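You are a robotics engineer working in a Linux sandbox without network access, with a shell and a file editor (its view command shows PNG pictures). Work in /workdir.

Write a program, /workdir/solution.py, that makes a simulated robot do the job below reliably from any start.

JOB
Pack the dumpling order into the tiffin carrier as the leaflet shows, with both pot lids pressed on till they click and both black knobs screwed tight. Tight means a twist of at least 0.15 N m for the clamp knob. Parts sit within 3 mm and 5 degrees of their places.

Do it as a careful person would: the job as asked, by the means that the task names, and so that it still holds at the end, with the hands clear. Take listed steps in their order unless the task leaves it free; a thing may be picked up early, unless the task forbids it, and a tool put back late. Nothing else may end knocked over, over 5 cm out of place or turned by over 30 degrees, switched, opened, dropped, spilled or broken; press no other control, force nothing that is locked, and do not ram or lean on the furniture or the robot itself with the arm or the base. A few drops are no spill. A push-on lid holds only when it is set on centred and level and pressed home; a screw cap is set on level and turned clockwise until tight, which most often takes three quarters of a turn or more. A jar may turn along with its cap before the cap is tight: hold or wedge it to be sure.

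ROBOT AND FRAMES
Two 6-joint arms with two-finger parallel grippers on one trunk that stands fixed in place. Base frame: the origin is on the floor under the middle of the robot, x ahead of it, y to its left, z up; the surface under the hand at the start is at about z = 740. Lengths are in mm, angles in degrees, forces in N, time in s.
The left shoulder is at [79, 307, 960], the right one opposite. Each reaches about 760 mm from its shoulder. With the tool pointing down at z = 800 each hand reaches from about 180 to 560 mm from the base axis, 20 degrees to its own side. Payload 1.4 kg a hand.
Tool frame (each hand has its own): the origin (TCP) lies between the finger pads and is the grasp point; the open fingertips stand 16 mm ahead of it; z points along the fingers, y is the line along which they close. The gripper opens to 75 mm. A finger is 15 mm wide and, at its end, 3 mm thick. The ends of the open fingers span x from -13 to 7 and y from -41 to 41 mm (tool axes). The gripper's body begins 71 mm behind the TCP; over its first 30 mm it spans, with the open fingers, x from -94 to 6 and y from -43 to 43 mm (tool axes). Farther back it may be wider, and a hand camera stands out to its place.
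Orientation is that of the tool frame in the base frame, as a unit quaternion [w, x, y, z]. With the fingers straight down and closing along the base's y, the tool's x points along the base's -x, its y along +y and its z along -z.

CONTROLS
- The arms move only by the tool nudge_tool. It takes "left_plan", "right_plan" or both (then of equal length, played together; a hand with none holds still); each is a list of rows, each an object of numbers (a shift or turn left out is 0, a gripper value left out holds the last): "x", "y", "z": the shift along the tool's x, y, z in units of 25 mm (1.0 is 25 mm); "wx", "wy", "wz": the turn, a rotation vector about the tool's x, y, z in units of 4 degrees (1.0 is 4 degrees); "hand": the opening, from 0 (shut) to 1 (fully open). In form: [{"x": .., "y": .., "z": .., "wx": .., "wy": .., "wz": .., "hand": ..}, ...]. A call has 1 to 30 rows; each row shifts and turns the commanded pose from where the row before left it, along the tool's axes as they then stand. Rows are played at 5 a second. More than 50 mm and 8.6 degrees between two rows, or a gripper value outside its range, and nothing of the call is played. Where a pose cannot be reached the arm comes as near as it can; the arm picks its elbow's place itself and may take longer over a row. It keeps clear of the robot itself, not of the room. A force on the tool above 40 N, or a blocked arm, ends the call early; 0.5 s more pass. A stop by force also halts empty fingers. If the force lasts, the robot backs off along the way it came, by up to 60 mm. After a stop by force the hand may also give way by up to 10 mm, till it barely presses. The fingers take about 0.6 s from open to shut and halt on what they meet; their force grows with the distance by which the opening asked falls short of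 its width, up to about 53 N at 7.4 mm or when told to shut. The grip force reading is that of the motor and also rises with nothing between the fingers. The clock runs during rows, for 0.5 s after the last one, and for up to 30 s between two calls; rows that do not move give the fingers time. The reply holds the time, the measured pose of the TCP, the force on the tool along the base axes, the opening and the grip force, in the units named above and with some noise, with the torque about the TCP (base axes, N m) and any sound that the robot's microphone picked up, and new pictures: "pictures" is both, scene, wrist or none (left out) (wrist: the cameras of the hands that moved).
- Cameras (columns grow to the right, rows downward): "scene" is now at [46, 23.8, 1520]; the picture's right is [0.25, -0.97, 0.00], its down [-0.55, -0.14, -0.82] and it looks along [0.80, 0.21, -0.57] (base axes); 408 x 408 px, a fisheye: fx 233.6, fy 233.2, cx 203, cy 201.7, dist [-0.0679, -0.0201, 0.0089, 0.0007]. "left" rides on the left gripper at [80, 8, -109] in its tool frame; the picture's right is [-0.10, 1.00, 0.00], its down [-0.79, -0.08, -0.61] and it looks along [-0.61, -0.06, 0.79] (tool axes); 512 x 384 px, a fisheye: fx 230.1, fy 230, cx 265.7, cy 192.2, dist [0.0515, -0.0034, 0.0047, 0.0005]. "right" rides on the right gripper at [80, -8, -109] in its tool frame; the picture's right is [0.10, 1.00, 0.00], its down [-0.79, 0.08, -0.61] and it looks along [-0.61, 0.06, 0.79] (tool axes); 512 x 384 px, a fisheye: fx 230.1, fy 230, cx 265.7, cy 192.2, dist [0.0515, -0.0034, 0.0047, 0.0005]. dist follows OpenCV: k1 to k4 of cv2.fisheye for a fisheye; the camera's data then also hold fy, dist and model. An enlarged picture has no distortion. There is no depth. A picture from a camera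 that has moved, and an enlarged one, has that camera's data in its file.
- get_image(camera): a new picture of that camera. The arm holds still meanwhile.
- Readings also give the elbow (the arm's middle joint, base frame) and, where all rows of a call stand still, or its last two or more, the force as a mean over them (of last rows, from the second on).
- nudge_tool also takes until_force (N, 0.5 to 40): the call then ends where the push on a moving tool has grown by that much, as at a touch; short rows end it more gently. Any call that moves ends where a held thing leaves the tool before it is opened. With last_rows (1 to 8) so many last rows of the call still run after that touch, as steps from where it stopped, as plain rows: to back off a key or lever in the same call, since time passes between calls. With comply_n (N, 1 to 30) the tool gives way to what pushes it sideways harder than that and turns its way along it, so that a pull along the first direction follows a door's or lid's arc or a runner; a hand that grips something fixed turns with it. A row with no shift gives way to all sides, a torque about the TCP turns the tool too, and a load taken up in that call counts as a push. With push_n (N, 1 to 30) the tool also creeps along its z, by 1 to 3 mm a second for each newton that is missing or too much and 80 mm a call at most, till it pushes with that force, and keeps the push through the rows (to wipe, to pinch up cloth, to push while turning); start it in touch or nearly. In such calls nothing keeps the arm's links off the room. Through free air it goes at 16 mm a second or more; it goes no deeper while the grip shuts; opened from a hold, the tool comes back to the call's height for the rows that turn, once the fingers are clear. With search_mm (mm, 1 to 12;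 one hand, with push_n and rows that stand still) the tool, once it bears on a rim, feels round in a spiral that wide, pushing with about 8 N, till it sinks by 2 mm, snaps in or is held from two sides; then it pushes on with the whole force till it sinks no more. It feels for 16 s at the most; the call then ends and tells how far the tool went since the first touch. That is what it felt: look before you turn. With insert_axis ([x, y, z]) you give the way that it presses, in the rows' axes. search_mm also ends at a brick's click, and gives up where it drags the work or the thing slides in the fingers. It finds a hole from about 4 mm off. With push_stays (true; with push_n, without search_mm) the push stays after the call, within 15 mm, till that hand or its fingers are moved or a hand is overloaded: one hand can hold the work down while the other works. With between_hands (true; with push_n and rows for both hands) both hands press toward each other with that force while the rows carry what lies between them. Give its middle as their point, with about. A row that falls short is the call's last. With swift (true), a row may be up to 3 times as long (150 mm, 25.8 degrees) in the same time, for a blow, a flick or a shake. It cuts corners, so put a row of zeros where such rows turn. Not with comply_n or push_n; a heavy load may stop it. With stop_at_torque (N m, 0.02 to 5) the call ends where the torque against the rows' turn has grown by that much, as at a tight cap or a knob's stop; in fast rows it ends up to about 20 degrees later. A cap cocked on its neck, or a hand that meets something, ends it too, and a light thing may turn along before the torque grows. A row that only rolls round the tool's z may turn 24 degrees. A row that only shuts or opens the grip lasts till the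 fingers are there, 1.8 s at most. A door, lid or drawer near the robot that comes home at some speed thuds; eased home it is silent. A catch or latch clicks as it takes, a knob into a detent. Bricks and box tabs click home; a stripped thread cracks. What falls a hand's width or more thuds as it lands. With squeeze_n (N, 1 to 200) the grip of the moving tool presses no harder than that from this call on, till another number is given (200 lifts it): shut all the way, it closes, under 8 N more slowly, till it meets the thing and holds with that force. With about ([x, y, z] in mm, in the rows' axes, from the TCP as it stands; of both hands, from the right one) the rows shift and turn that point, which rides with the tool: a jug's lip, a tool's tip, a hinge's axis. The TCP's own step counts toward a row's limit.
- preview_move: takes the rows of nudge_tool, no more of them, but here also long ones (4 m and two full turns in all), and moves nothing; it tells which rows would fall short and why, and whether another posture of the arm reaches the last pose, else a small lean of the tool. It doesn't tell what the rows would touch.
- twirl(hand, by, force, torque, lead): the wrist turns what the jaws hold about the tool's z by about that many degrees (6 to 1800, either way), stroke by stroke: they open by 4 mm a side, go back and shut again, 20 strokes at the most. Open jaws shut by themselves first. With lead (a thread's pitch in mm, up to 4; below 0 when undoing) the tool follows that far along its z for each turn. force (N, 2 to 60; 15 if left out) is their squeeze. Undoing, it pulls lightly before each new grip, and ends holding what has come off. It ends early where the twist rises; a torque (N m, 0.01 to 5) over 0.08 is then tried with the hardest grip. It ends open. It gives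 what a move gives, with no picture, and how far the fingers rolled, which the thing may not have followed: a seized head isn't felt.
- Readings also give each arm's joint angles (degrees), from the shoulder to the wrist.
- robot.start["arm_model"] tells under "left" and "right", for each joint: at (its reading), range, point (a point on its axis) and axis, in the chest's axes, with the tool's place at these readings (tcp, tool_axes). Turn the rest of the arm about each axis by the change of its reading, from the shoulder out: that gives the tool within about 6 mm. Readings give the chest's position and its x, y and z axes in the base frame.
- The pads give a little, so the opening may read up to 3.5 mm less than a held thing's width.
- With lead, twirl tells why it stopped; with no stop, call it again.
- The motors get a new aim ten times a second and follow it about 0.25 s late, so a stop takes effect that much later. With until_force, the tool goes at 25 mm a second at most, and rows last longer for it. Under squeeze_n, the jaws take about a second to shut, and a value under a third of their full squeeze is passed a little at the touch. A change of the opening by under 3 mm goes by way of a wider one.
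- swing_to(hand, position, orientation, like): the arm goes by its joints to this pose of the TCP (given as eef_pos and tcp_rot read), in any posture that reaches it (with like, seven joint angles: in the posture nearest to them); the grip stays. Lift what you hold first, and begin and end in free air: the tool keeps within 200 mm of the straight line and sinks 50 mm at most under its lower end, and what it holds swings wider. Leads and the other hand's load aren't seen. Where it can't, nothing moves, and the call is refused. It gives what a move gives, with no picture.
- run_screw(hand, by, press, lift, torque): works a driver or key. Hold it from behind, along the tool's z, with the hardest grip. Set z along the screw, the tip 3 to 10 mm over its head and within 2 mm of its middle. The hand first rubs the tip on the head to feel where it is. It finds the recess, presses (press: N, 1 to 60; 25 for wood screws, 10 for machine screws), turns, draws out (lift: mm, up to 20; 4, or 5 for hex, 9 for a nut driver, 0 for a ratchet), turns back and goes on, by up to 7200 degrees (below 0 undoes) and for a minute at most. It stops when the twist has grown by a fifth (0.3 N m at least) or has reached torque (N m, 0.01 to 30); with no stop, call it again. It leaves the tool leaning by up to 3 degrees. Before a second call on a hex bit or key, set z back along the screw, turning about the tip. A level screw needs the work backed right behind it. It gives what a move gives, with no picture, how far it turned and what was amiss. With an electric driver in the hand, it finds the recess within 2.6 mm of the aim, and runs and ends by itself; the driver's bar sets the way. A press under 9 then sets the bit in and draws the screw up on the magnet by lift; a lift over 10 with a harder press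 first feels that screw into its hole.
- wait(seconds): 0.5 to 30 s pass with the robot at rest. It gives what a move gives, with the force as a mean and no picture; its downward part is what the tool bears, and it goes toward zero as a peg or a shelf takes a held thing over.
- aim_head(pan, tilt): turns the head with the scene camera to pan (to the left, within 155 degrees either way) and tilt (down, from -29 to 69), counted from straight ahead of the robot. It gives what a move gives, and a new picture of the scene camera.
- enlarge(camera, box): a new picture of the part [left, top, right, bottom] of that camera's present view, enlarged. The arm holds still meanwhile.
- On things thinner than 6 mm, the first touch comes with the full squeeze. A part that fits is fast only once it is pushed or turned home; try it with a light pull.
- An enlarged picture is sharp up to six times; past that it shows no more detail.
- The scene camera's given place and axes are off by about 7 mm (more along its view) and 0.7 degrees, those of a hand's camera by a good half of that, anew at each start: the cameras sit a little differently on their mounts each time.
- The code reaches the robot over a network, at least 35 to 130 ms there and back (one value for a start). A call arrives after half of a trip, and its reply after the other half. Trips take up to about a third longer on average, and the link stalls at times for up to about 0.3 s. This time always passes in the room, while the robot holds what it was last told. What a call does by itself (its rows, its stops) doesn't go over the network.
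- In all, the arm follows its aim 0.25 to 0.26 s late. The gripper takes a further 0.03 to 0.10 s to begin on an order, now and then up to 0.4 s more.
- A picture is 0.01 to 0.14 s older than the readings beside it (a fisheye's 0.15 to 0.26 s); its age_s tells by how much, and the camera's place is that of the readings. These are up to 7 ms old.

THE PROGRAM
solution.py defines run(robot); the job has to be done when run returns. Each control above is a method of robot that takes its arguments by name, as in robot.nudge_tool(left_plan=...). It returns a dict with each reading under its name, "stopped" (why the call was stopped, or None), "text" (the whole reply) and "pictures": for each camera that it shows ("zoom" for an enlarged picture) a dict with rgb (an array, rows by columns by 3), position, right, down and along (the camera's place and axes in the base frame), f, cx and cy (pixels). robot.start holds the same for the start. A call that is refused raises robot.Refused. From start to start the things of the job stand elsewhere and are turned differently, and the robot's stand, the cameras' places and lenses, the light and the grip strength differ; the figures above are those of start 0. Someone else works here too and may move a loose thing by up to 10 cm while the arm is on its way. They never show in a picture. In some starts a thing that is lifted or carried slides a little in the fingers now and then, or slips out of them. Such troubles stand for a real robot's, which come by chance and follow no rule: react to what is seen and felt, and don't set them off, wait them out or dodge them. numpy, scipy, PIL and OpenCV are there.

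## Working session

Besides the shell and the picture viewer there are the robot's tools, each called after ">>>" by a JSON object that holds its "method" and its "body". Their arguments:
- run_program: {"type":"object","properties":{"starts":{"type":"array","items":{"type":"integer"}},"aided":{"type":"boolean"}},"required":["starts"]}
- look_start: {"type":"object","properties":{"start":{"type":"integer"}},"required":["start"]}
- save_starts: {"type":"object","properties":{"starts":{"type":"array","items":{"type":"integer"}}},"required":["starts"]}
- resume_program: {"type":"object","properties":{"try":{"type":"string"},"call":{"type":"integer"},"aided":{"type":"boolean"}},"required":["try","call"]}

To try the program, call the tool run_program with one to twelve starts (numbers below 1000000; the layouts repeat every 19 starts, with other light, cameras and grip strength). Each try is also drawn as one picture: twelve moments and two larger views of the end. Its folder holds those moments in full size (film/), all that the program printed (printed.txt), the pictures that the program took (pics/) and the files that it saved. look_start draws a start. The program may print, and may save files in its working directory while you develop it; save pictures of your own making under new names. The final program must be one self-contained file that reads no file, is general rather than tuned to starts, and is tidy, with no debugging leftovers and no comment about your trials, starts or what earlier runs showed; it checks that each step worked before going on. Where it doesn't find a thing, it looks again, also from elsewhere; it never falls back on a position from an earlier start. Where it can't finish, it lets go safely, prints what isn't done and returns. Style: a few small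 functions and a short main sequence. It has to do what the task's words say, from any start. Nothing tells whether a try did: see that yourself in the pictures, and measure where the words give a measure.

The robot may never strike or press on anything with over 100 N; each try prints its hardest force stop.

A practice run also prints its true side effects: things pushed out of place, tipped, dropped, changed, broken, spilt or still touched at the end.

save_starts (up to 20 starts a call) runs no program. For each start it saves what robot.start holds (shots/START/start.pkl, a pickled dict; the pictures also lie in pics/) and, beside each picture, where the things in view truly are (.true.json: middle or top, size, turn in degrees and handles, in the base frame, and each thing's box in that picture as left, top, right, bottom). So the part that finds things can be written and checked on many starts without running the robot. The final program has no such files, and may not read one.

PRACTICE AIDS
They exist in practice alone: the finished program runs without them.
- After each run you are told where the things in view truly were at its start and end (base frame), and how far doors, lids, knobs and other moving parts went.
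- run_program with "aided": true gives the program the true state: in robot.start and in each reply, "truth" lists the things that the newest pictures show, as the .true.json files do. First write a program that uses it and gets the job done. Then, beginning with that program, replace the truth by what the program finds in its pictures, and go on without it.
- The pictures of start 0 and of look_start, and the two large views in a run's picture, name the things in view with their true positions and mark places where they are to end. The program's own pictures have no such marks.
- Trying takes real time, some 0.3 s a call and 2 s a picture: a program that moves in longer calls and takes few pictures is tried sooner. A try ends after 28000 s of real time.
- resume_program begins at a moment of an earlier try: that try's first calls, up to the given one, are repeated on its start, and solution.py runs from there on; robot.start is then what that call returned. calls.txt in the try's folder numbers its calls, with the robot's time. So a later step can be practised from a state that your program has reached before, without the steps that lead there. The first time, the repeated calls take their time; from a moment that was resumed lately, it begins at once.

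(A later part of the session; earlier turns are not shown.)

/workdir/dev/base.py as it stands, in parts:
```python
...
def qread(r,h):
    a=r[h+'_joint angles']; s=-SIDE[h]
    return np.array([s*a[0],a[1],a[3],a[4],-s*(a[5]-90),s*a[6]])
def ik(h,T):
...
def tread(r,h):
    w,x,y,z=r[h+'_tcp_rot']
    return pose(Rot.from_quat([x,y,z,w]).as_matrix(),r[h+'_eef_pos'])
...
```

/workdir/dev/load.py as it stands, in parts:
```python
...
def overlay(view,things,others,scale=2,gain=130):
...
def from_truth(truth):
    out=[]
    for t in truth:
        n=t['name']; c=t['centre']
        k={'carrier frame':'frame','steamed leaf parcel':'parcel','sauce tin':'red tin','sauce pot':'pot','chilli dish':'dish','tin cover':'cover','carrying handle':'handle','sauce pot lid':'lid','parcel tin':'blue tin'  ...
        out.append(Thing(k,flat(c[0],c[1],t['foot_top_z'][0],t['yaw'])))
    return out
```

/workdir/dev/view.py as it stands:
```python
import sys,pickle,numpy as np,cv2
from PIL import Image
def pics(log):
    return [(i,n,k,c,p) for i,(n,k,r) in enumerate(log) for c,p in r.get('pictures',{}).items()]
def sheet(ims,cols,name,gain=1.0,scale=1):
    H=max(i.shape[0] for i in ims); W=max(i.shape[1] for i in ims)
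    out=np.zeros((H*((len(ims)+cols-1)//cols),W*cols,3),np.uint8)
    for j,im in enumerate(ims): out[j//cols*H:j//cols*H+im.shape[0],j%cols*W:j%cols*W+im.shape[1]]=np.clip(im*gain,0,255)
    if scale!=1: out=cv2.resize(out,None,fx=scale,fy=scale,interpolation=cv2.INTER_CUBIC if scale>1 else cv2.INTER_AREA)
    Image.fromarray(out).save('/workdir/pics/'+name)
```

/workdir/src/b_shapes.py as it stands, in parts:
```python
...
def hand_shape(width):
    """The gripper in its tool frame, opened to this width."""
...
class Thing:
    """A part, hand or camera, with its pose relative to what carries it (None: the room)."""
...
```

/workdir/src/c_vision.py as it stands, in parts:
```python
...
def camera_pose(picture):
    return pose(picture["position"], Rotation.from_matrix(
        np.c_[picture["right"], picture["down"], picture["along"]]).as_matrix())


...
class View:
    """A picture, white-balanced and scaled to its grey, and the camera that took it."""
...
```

```bash
cd /workdir/dev; cat > t2.py <<'E'
from load import *
import base
def process(run):
    L=pickle.load(open(f'/workdir/runs/{run}/log.pkl','rb'))
    things=from_truth([r for n,k,r in L if n=='aim_head'][0]['truth'])
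    cam=Thing('cam',camera_pose([r for n,k,r in L if n=='aim_head'][0]['pictures']['scene'])); C0=cam.T.copy()
    views=[View(r['pictures']['zoom'],cam) for n,k,r in L if n=='enlarge' and k['camera']=='scene']
    fit(views,things,things,{cam:[10,10,10,1,1,1]},25)
    s=fit(views,things,things,{cam:[10,10,10,1,1,1],**{t:[.5,.5,.01,.01,.01,.5] for t in things}},4); print('scene cam',gap(C0,cam.T))
    groups=[(cam,None,views,None)]
    for i,(n,k,r) in enumerate(L):
        if n!='get_image': continue
        h=k['camera']; H0=base.tread(r,h); hand=Thing('hand',H0.copy()); hand.shape=hand_shape(r[h+'_gripper_width']); hand.margin=4
        c=Thing('cam',camera_pose(r['pictures'][h]),hand); vs=[View(r['pictures'][h],c)]
        j=i+1
        while j<len(L) and L[j][0]=='enlarge': vs.append(View(L[j][2]['pictures']['zoom'],c)); j+=1
        fit(vs[:1],things,things+[hand],{hand:[8,8,8,4,4,4]},25)
        s=fit(vs,things,things+[hand],{hand:[8,8,8,4,4,4]},5)
        a=np.array(list(s.values())); q=base.qread(r,h)
        print(h[0],q.round(0),'dq',(base.ik(h,hand.T)[0]-q).round(1),'gap',gap(H0,hand.T).round(1),round((a[:,0]*a[:,1]).sum()/a[:,1].sum(),2))
        groups.append((c,hand,vs,dict(h=h,q=q,H0=H0,cmd=r['cmd'])))
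    return things,groups
if __name__=='__main__':
    out={run:process(run) for run in sys.argv[1:]}
    pickle.dump(out,open('/tmp/groups.pkl','wb'))
    things,groups=out[sys.argv[1]]
    sheet([overlay(groups[g][2][j],things,things+[groups[g][1]],1.5) for g in (3,20) for j in (0,1)],2,'a.png')
E
python3 t2.py 008_start0 008_start17 008_start5
```

```text
scene cam [ 1.97 -3.06 -1.07  0.44  0.36  0.68]Traceback (most recent call last):
  File "/workdir/dev/t2.py", line 24, in <module>
    out={run:process(run) for run in sys.argv[1:]}
             ~~~~~~~^^^^^
  File "/workdir/dev/t2.py", line 13, in process
    h=k['camera']; H0=base.tread(r,h); hand=Thing('hand',H0.copy()); hand.shape=hand_shape(r[h+'_gripper_width']); hand.margin=4
                      ~~~~~~~~~~^^^^^
  File "/workdir/dev/base.py", line 36, in tread
    w,x,y,z=r[h+'_tcp_rot']
            ~^^^^^^^^^^^^^^
KeyError: 'left_tcp_rot'
```

View /workdir/pics/a.png

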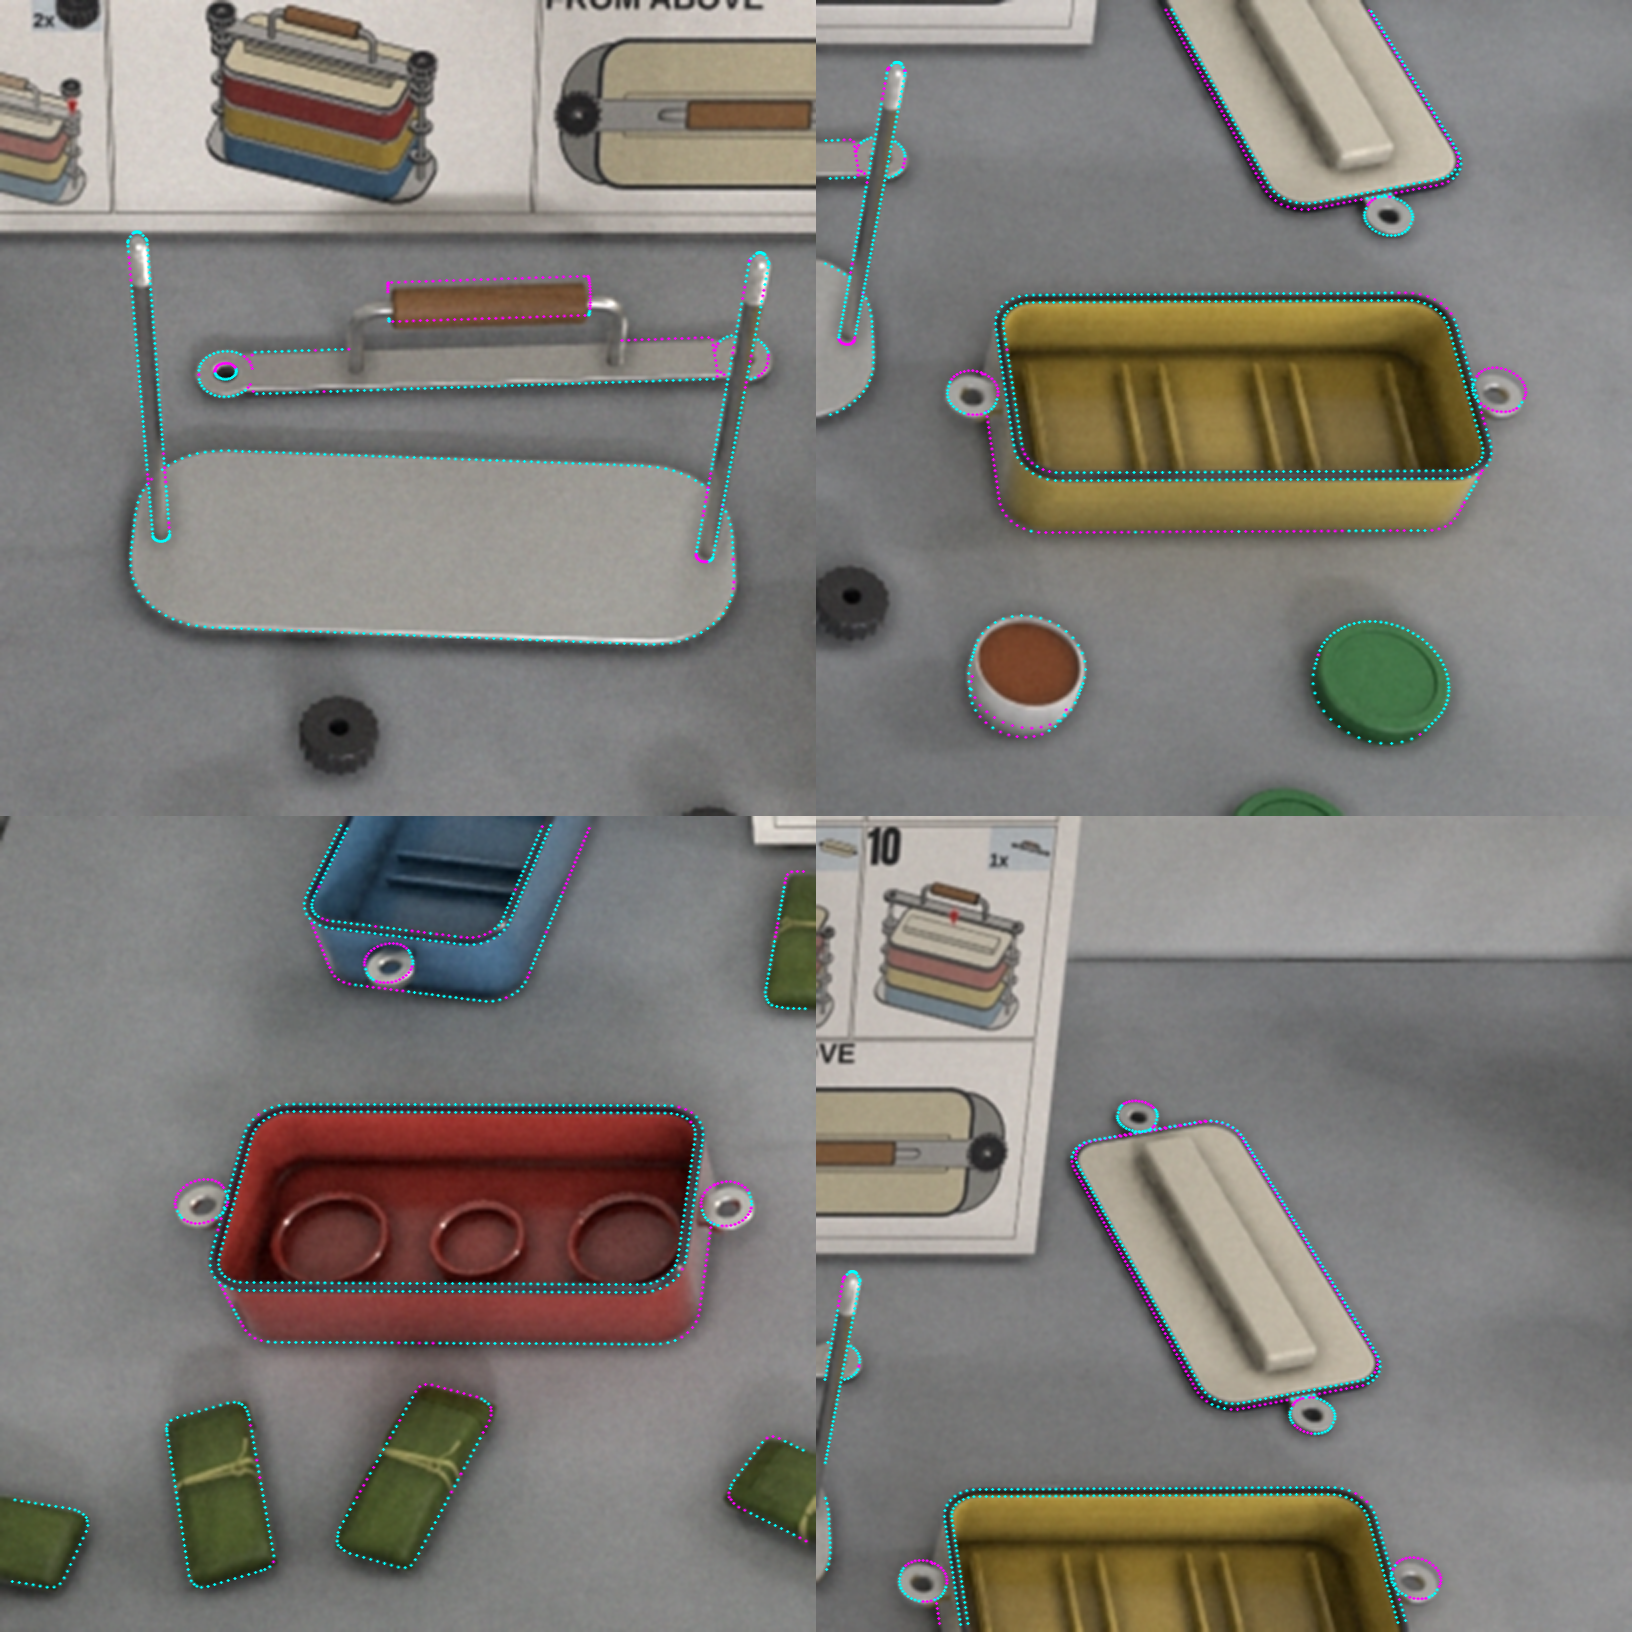

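```bash
cd /workdir/dev; python3 - <<'E'
import re
s=open('t2.py').read()
s=s.replace("H0=base.tread(r,h); hand=Thing('hand',H0.copy()); hand.shape=hand_shape(r[h+'_gripper_width'])","M=inv(base.tread(L[0][2],h))@camera_pose(L[0][2]['pictures'][h]); H0=camera_pose(r['pictures'][h])@inv(M); hand=Thing('hand',H0.copy()); hand.shape=hand_shape(75)")
s=s.replace("q=base.qread(r,h)","q=base.ik(h,H0)[0]")
s=s.replace("gap(H0,hand.T).round(1),","gap(H0,hand.T).round(1),'lag',(q-base.ik(h,r['cmd'])[0]).round(1),")
open('t2.py','w').write(s)
E
python3 t2.py 008_start0 008_start17 008_start5 > /tmp/o.txt; awk 'NR<=46 || /scene/ || NR%6==0' /tmp/o.txt | tr -s ' '
```

```text
scene cam [ 1.97 -3.06 -1.07 0.44 0.36 0.68]
l [ 15. 45. 73. 60. 9. -83.] dq [-0.3 3.9 -6.7 6. -0.7 2.3] gap [ 0.7 -4. -0.4 -1.6 3.2 -2.6] lag [ 0. -1. 1. -0.6 -0.5 0.2] 0.62
l [-20. 49. 46. 75. -8. 36.] dq [ 0.3 6.5 -12.1 9.3 0.1 2.6] gap [ 0.3 4.4 0.4 1.6 2.9 -2.3] lag [-0.1 0.4 -1. 0.8 0.1 -0.2] 0.56
l [-18. 22. 110. 32. -16. 45.] dq [ 0.2 2.1 -3.3 4.6 0.4 2.7] gap [ 0. 4.1 -0.9 1.8 2.2 -2.2] lag [-0.3 -0.1 -0.3 -0. 0.3 -0.3] 0.46
l [-17. 29. 85. 65. 22. -90.] dq [-0.6 -0.5 1.3 0.2 0.7 2. ] gap [-8.4 0.3 -1.9 1.2 1.4 -2.5] lag [-0.1 -1.1 1. -0.6 -0.1 0.4] 0.37
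l [-31. 53. 46. 77. 0. -3.] dq [ 0.2 4.4 -8. 6.6 0.4 3.1] gap [ 0.1 6.4 0.8 2. 2.4 -2.9] lag [ 0. 0.7 -0.9 0.4 0.3 -0.2] 0.53
l [11. 48. 69. 49. 1. -5.] dq [-0.6 3. -5.1 5. -0.2 1.9] gap [-1. -4.5 -2.5 -0.4 3. -2.5] lag [ 0.2 0.1 -1.4 0.8 -0.2 0.5] 0.5
l [ -4. 19. 102. 51. 2. -16.] dq [ 0.1 2.8 -4.2 4.6 -0.4 2.3] gap [-0.2 1.1 2.5 0.1 3.3 -2.2] lag [-0.1 -0.5 0.1 -0. -0.3 0. ] 0.58
l [ 0. 38. 85. 46. 18. -61.] dq [-0.4 3.4 -6. 6.4 -0.2 1.8] gap [-1.5 -2.9 -0.1 0.1 4.3 -2.1] lag [-0.1 -0.4 0.5 -0.6 -0.4 0.2] 0.59
l [ 10. 25. 105. 47. -25. 84.] dq [-0.1 1.9 -3.1 4.2 -0.3 2.4] gap [-0.6 -1.5 0.7 -0.6 1.9 -2.3] lag [-0.3 -0.6 -0. 0.2 0.3 -0.1] 0.45
l [ 7. 51. 61. 57. -16. 54.] dq [-0.1 2.8 -5.3 5.5 0.3 2.3] gap [-2.3 0.5 -0.3 0.3 2.5 -2.2] lag [-0.1 0.5 -0.6 0.5 -0.1 -0. ] 0.45
l [-3. 42. 79. 59. -0. 18.] dq [ 0.2 4.7 -8.1 7.8 -0.7 2.9] gap [ 2.2 1.5 3.1 -0.5 4.3 -2.6] lag [-0.1 -0.4 -0.2 0.4 -0.3 0.1] 0.54
l [ -7. 16. 115. 35. 13. -43.] dq [-0.3 3.3 -4.5 5.1 0.2 1.7] gap [-0.6 -0.4 -1. 1.1 4.2 -1.9] lag [ 0. -0.9 0.2 0.1 -0.3 0.2] 0.65
l [-15. 49. 45. 76. 20. -65.] dq [ 0.4 8.9 -16.2 11.1 -0.4 2.4] gap [-0.1 3. -2.4 1.1 4.5 -2. ] lag [ 0.2 -1.1 2.4 -1.5 -0.4 0.6] 0.64
l [-21. 45. 52. 78. -7. 54.] dq [ 0.7 6.2 -11.3 9. -0.1 2.8] gap [ 2.6 5.8 1.5 1.3 3.4 -2.1] lag [-0. 0.9 -1. 0.5 0.4 -0.5] 0.55
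r [ 20. 38. 77. 65. 23. -93.] dq [-2.3 -1.1 2.5 0.4 1.1 -0.9] gap [ -6.3 -16.6 -2.3 0.6 1.7 -1.5] lag [-0.2 -0.5 0.1 -0.1 -0.1 -0. ] 0.27
r [ 16. 22. 109. 43. -14. 69.] dq [ 0.3 2.3 -4.7 5.9 -1.4 1.6] gap [ 0.8 -1.6 4.8 -2.1 2.7 -1.3] lag [-0.1 -0. -0.3 0. 0.2 -0.4] 0.64
r [ 2. 25. 101. 44. -27. 70.] dq [ 0.8 2.2 -4. 4.9 -1.1 2.1] gap [ 0.4 2.4 2.4 -0.9 2.1 -1.3] lag [-0.2 -0.3 -0.1 -0.2 0.4 -0.5] 0.66
r [ -5. 36. 90. 50. 4. -42.] dq [ 0.8 3. -5.9 7.1 -1.4 2. ] gap [-3.1 2.6 5.8 -0.9 4.4 -1.3] lag [ 0. -0.6 0. -0.2 -0.2 -0.1] 0.73
r [-10. 28. 97. 55. 19. -92.] dq [ 0.7 2.7 -4.8 5.8 -1.6 2. ] gap [-3.8 0.5 2.8 -0.9 4.6 -1.2] lag [-0.1 -0.7 0.4 -0.1 -0.2 -0.1] 0.64
r [ 11. 35. 72. 47. -10. 19.] dq [ 0.2 2.9 -5.3 6.1 -1.1 1.9] gap [-3.7 -0.7 -1.5 -0.8 3.3 -2. ] lag [-0.1 -0.3 -0.1 0.2 0.3 -0.2] 0.62
r [ 12. 25. 112. 14. -1. 1.] dq [-0. 1.5 -3. 5.2 -1.3 1.6] gap [-4.9 -3.8 -2.1 -1.2 3.5 -2.1] lag [ 0. -0.3 -0.7 0.5 -0.3 0.1] 0.57
r [-18. 33. 92. 48. 17. -67.] dq [ 0.6 4. -7.5 8.7 -1.3 1.7] gap [-3. 1.6 3.8 0.7 5.8 -1.2] lag [-0.2 -0.1 -0.8 0.7 -0.3 0. ] 0.73
r [ 14. 35. 91. 43. -13. 52.] dq [ 0.7 2.6 -5. 6.3 -1.7 2.1] gap [-1.8 0.6 2.6 -2.2 2.9 -1.6] lag [-0.4 -0.5 -0.1 0.1 0.4 -0.6] 0.65
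r [ 2. 30. 97. 50. -28. 86.] dq [ 0.8 2.6 -4.6 5.2 -1.4 2. ] gap [ 2. 1.4 2.5 -1.4 2.2 -1. ] lag [-0.2 -0.4 -0.4 -0.2 0.4 -0.9] 0.66
r [34. 30. 97. 39. 1. -7.] dq [-1. 0.8 -2.6 5.6 -0.5 -0.2] gap [ -3.2 -12.9 4.9 -2.6 2.8 -0.9] lag [-0.1 -1.1 0.7 -0.1 -0.1 -0.1] 0.45
r [ 39. 33. 90. 53. -17. 78.] dq [-0.4 -0.4 1.1 0.1 -2.1 -0.1] gap [ 0.5 -11.2 -2. -2.2 -0.6 -0.4] lag [-0.2 -0.8 0.6 -0.4 0.1 -0.3] 0.33
r [ 24. 33. 95. 38. 14. -45.] dq [-1.7 -0.3 -0.4 3.5 0.8 -0.5] gap [ -6.3 -13.7 2.3 -0.4 2.7 -1. ] lag [ 0.1 -0.7 0.3 -0.1 -0.4 0.1] 0.25
r [ 19. 20. 103. 51. -10. 63.] dq [ 0.2 2.8 -5. 6.1 -1.8 1.8] gap [ 0.7 -3.5 4.7 -2.8 2.8 -1.7] lag [ 0.3 -0. -0.6 0.2 0.4 0.1] 0.65
r [ 32. 19. 113. 22. -3. 7.] dq [-0.5 1.6 -3.3 5.9 -1.3 1.2] gap [-2.8 -8.8 -0.1 -2.7 3.2 -2.1] lag [-0.1 -1. 0.5 0.2 -0.1 0.2] 0.53
r [ -1. 19. 117. 41. -28. 83.] dq [ 0.7 2.3 -3.8 4.6 -0.7 2.1] gap [ 2.7 2.1 2.1 -0.6 2.1 -1.2] lag [-0.3 -0.3 -0.9 0.7 0.3 -0.4] 0.68
scene cam [2.68 2.08 8.99 0.2 0.6 0. ]
l [ 36. -2. 123. 60. -0. 9.] dq [ 2.8 4.4 -3.7 -0.3 -0.5 4.9] gap [ 6.4 21. -2.9 -0.7 -0. -2.1] lag [ 21.3 -47.6 50.7 -1.2 -9.6 91.6] 0.13
l [ 7. 48. 65. 66. -0. -8.] dq [-0.5 -7.2 10.7 -8.7 0.3 -2.2] gap [-3.9 -4.8 5.4 0.8 -5.1 1.7] lag [-0. 0. -0.4 0.3 -0.2 0.2] 0.38
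l [-20. 48. 47. 74. -8. 37.] dq [-2.5 1.2 -0.7 -2. 1.5 -2.2] gap [ 2.4 -19.8 -5.8 0.5 -1.5 -0. ] lag [-0.3 -0.1 0.3 0. -0.2 0.2] 0.21
l [-27. 29. 80. 61. -10. 41.] dq [-0.8 -3.9 6.4 -6.7 -1.3 -2.7] gap [-6. -9.6 -1.6 -3.3 -2.4 1.5] lag [ 0.3 -0.6 1.7 -0.6 -0.3 0.2] 0.27
l [11. 48. 70. 48. 1. -5.] dq [ 1.4 -8.9 15.1 -13.7 -2.2 -0.6] gap [-7. 3.1 6.6 -0.8 -7.8 1.3] lag [ 0.1 -0.4 -0.2 -0.1 0. 0.3] 0.65
l [ 0. 39. 84. 47. 18. -61.] dq [ 0.4 -7.5 11. -10.4 -2.7 -1.7] gap [-3.5 -5.6 9.2 -3. -7.3 1.3] lag [ 0. 0.1 -0.9 0.5 -0.1 0.1] 0.63
l [ 11. 26. 105. 47. -25. 84.] dq [ 0.4 -0.4 0.4 -1.7 0.1 1.8] gap [ 6.7 4.1 1.1 0.6 -2.4 -1.3] lag [ 0.2 -0.3 -0.4 0.8 0.3 0.2] 0.14
l [-40. 39. 63. 59. 17. -41.] dq [-2.4 1.6 1.6 -4.3 4.7 -2.9] gap [ 3.5 -14.5 -15.6 1.3 -4. 1.7] lag [-0.1 -0.4 0.7 -0.4 -0.2 0.2] 0.09
l [-33. 30. 78. 57. 25. -59.] dq [ 0.8 5.4 -12.2 10.2 -2.2 -2.6] gap [ 6.5 -5.8 13.1 -0.9 3.5 2.6] lag [ 0.1 0.6 -0.5 -0.2 -0.1 0.5] 0.14
l [-15. 16. 97. 49. -4. 14.] dq [ -2.1 6.8 -12.2 8.5 1. -2.7] gap [ 14.5 -17.7 12. 1.1 3. 0.7] lag [-0. 0.4 -0.4 -0.1 0.5 -0.1] 0.18
l [ 8. 50. 50. 73. 19. -74.] dq [ 0.7 -11.4 18. -14.9 -2.1 -1.4] gap [-0.7 -1. 13. -1. -9. 1.6] lag [ 0. -1. -1.1 0.4 0.1 0.1] 0.42
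l [ 8. 33. 94. 52. 2. -58.] dq [ 0.6 -7.3 13.6 -10.6 -1.9 -1.2] gap [-22. -5.6 -8.1 -1.2 -4.6 1.7] lag [-0.1 0. 0.9 0.1 0.3 -0.2] 0.52
l [-23. 39. 63. 73. -10. 60.] dq [-1.4 6.4 -7.8 1.6 -0.7 -1.9] gap [ 12.4 -20.5 -14. -0.6 0.9 0.3] lag [ 0.2 -0.5 0.7 0. -0.1 0.1] 0.19
l [-17. 29. 79. 62. 4. -24.] dq [ -2.1 8.7 -15.1 10.2 0.5 -2.3] gap [ 12.5 -20.8 6.5 1.2 3.4 0.2] lag [-0.2 0.4 -0.1 -0.1 -0.3 0.3] 0.14
l [ -7. 32. 74. 74. 8. -91.] dq [-0.7 -6.8 9.4 -9.5 -1.8 -2.6] gap [ 1.5 -10.4 6.2 -2.9 -6.9 1.8] lag [-0. 1. -1.5 0.4 0.3 0.1] 0.63
r [ 11. 39. 85. 30. -10. 19.] dq [-1.2 -0.4 0.2 -0.1 1.4 -2.3] gap [ 0.7 -7.5 2. 0.2 0.1 1.5] lag [ 0.1 -0.1 -0.1 -0.1 0.4 -0.3] 0.52
r [-15. 33. 94. 48. -0. -2.] dq [-0.7 -0. -1. 1. 0.5 -2. ] gap [ 0.5 -5.3 4.2 0.3 -0.1 1.2] lag [ 0.1 -0.7 0.3 -0.1 -0.3 -0.1] 0.63
scene cam [12.5 1.52 -0.17 0.5 0.64 0.07]
l [-20. 47. 48. 74. -8. 36.] dq [-0. -1.9 3.2 -2.1 -0.3 1. ] gap [-1.1 0.1 1.2 -0.4 -0.9 -1.1] lag [ 0.1 -0.8 1. -0.3 0.1 -0.1] 0.58
l [-19. 30. 77. 68. 2. -34.] dq [-0.8 -1. 1.2 -1.2 -0.1 0.4] gap [-2. -5.3 1.5 -0.5 -0.9 -1.2] lag [-0. 0.3 -0. -0.4 -0.6 0. ] 0.64
l [-33. 32. 74. 66. -6. 34.] dq [-0.5 -0.8 1. -0.9 -0.3 0.9] gap [-1.8 -3. 1.2 -0.6 -0.6 -1.4] lag [-0.2 0.2 0.1 -0.1 -0.4 -0. ] 0.57
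r [ -7. 31. 88. 53. 20. -70.] dq [ 0.9 -1.1 2.7 -3.8 -1.1 2.2] gap [ 1.9 3.8 -3.3 -1. -1.4 -1.2] lag [ 0.2 -0.1 -1. 0.7 -0.4 0.3] 0.6
r [18. 26. 83. 69. -6. 76.] dq [-0.5 -0.9 2.3 -3. -0.8 0.8] gap [ 4.8 -4.5 -4.9 -0.2 -1.8 -1.3] lag [ 0. -0.1 -0. 0.1 0.3 -0.1] 0.66
r [-7. 35. 92. 37. -6. 21.] dq [-0.4 -0. 1. -2.7 -0.8 0.9] gap [ 5.3 -5.3 -2.7 -0.7 -1.8 -1.5] lag [-0.3 -1.1 1. -0.3 0.2 -0.4] 0.69
```

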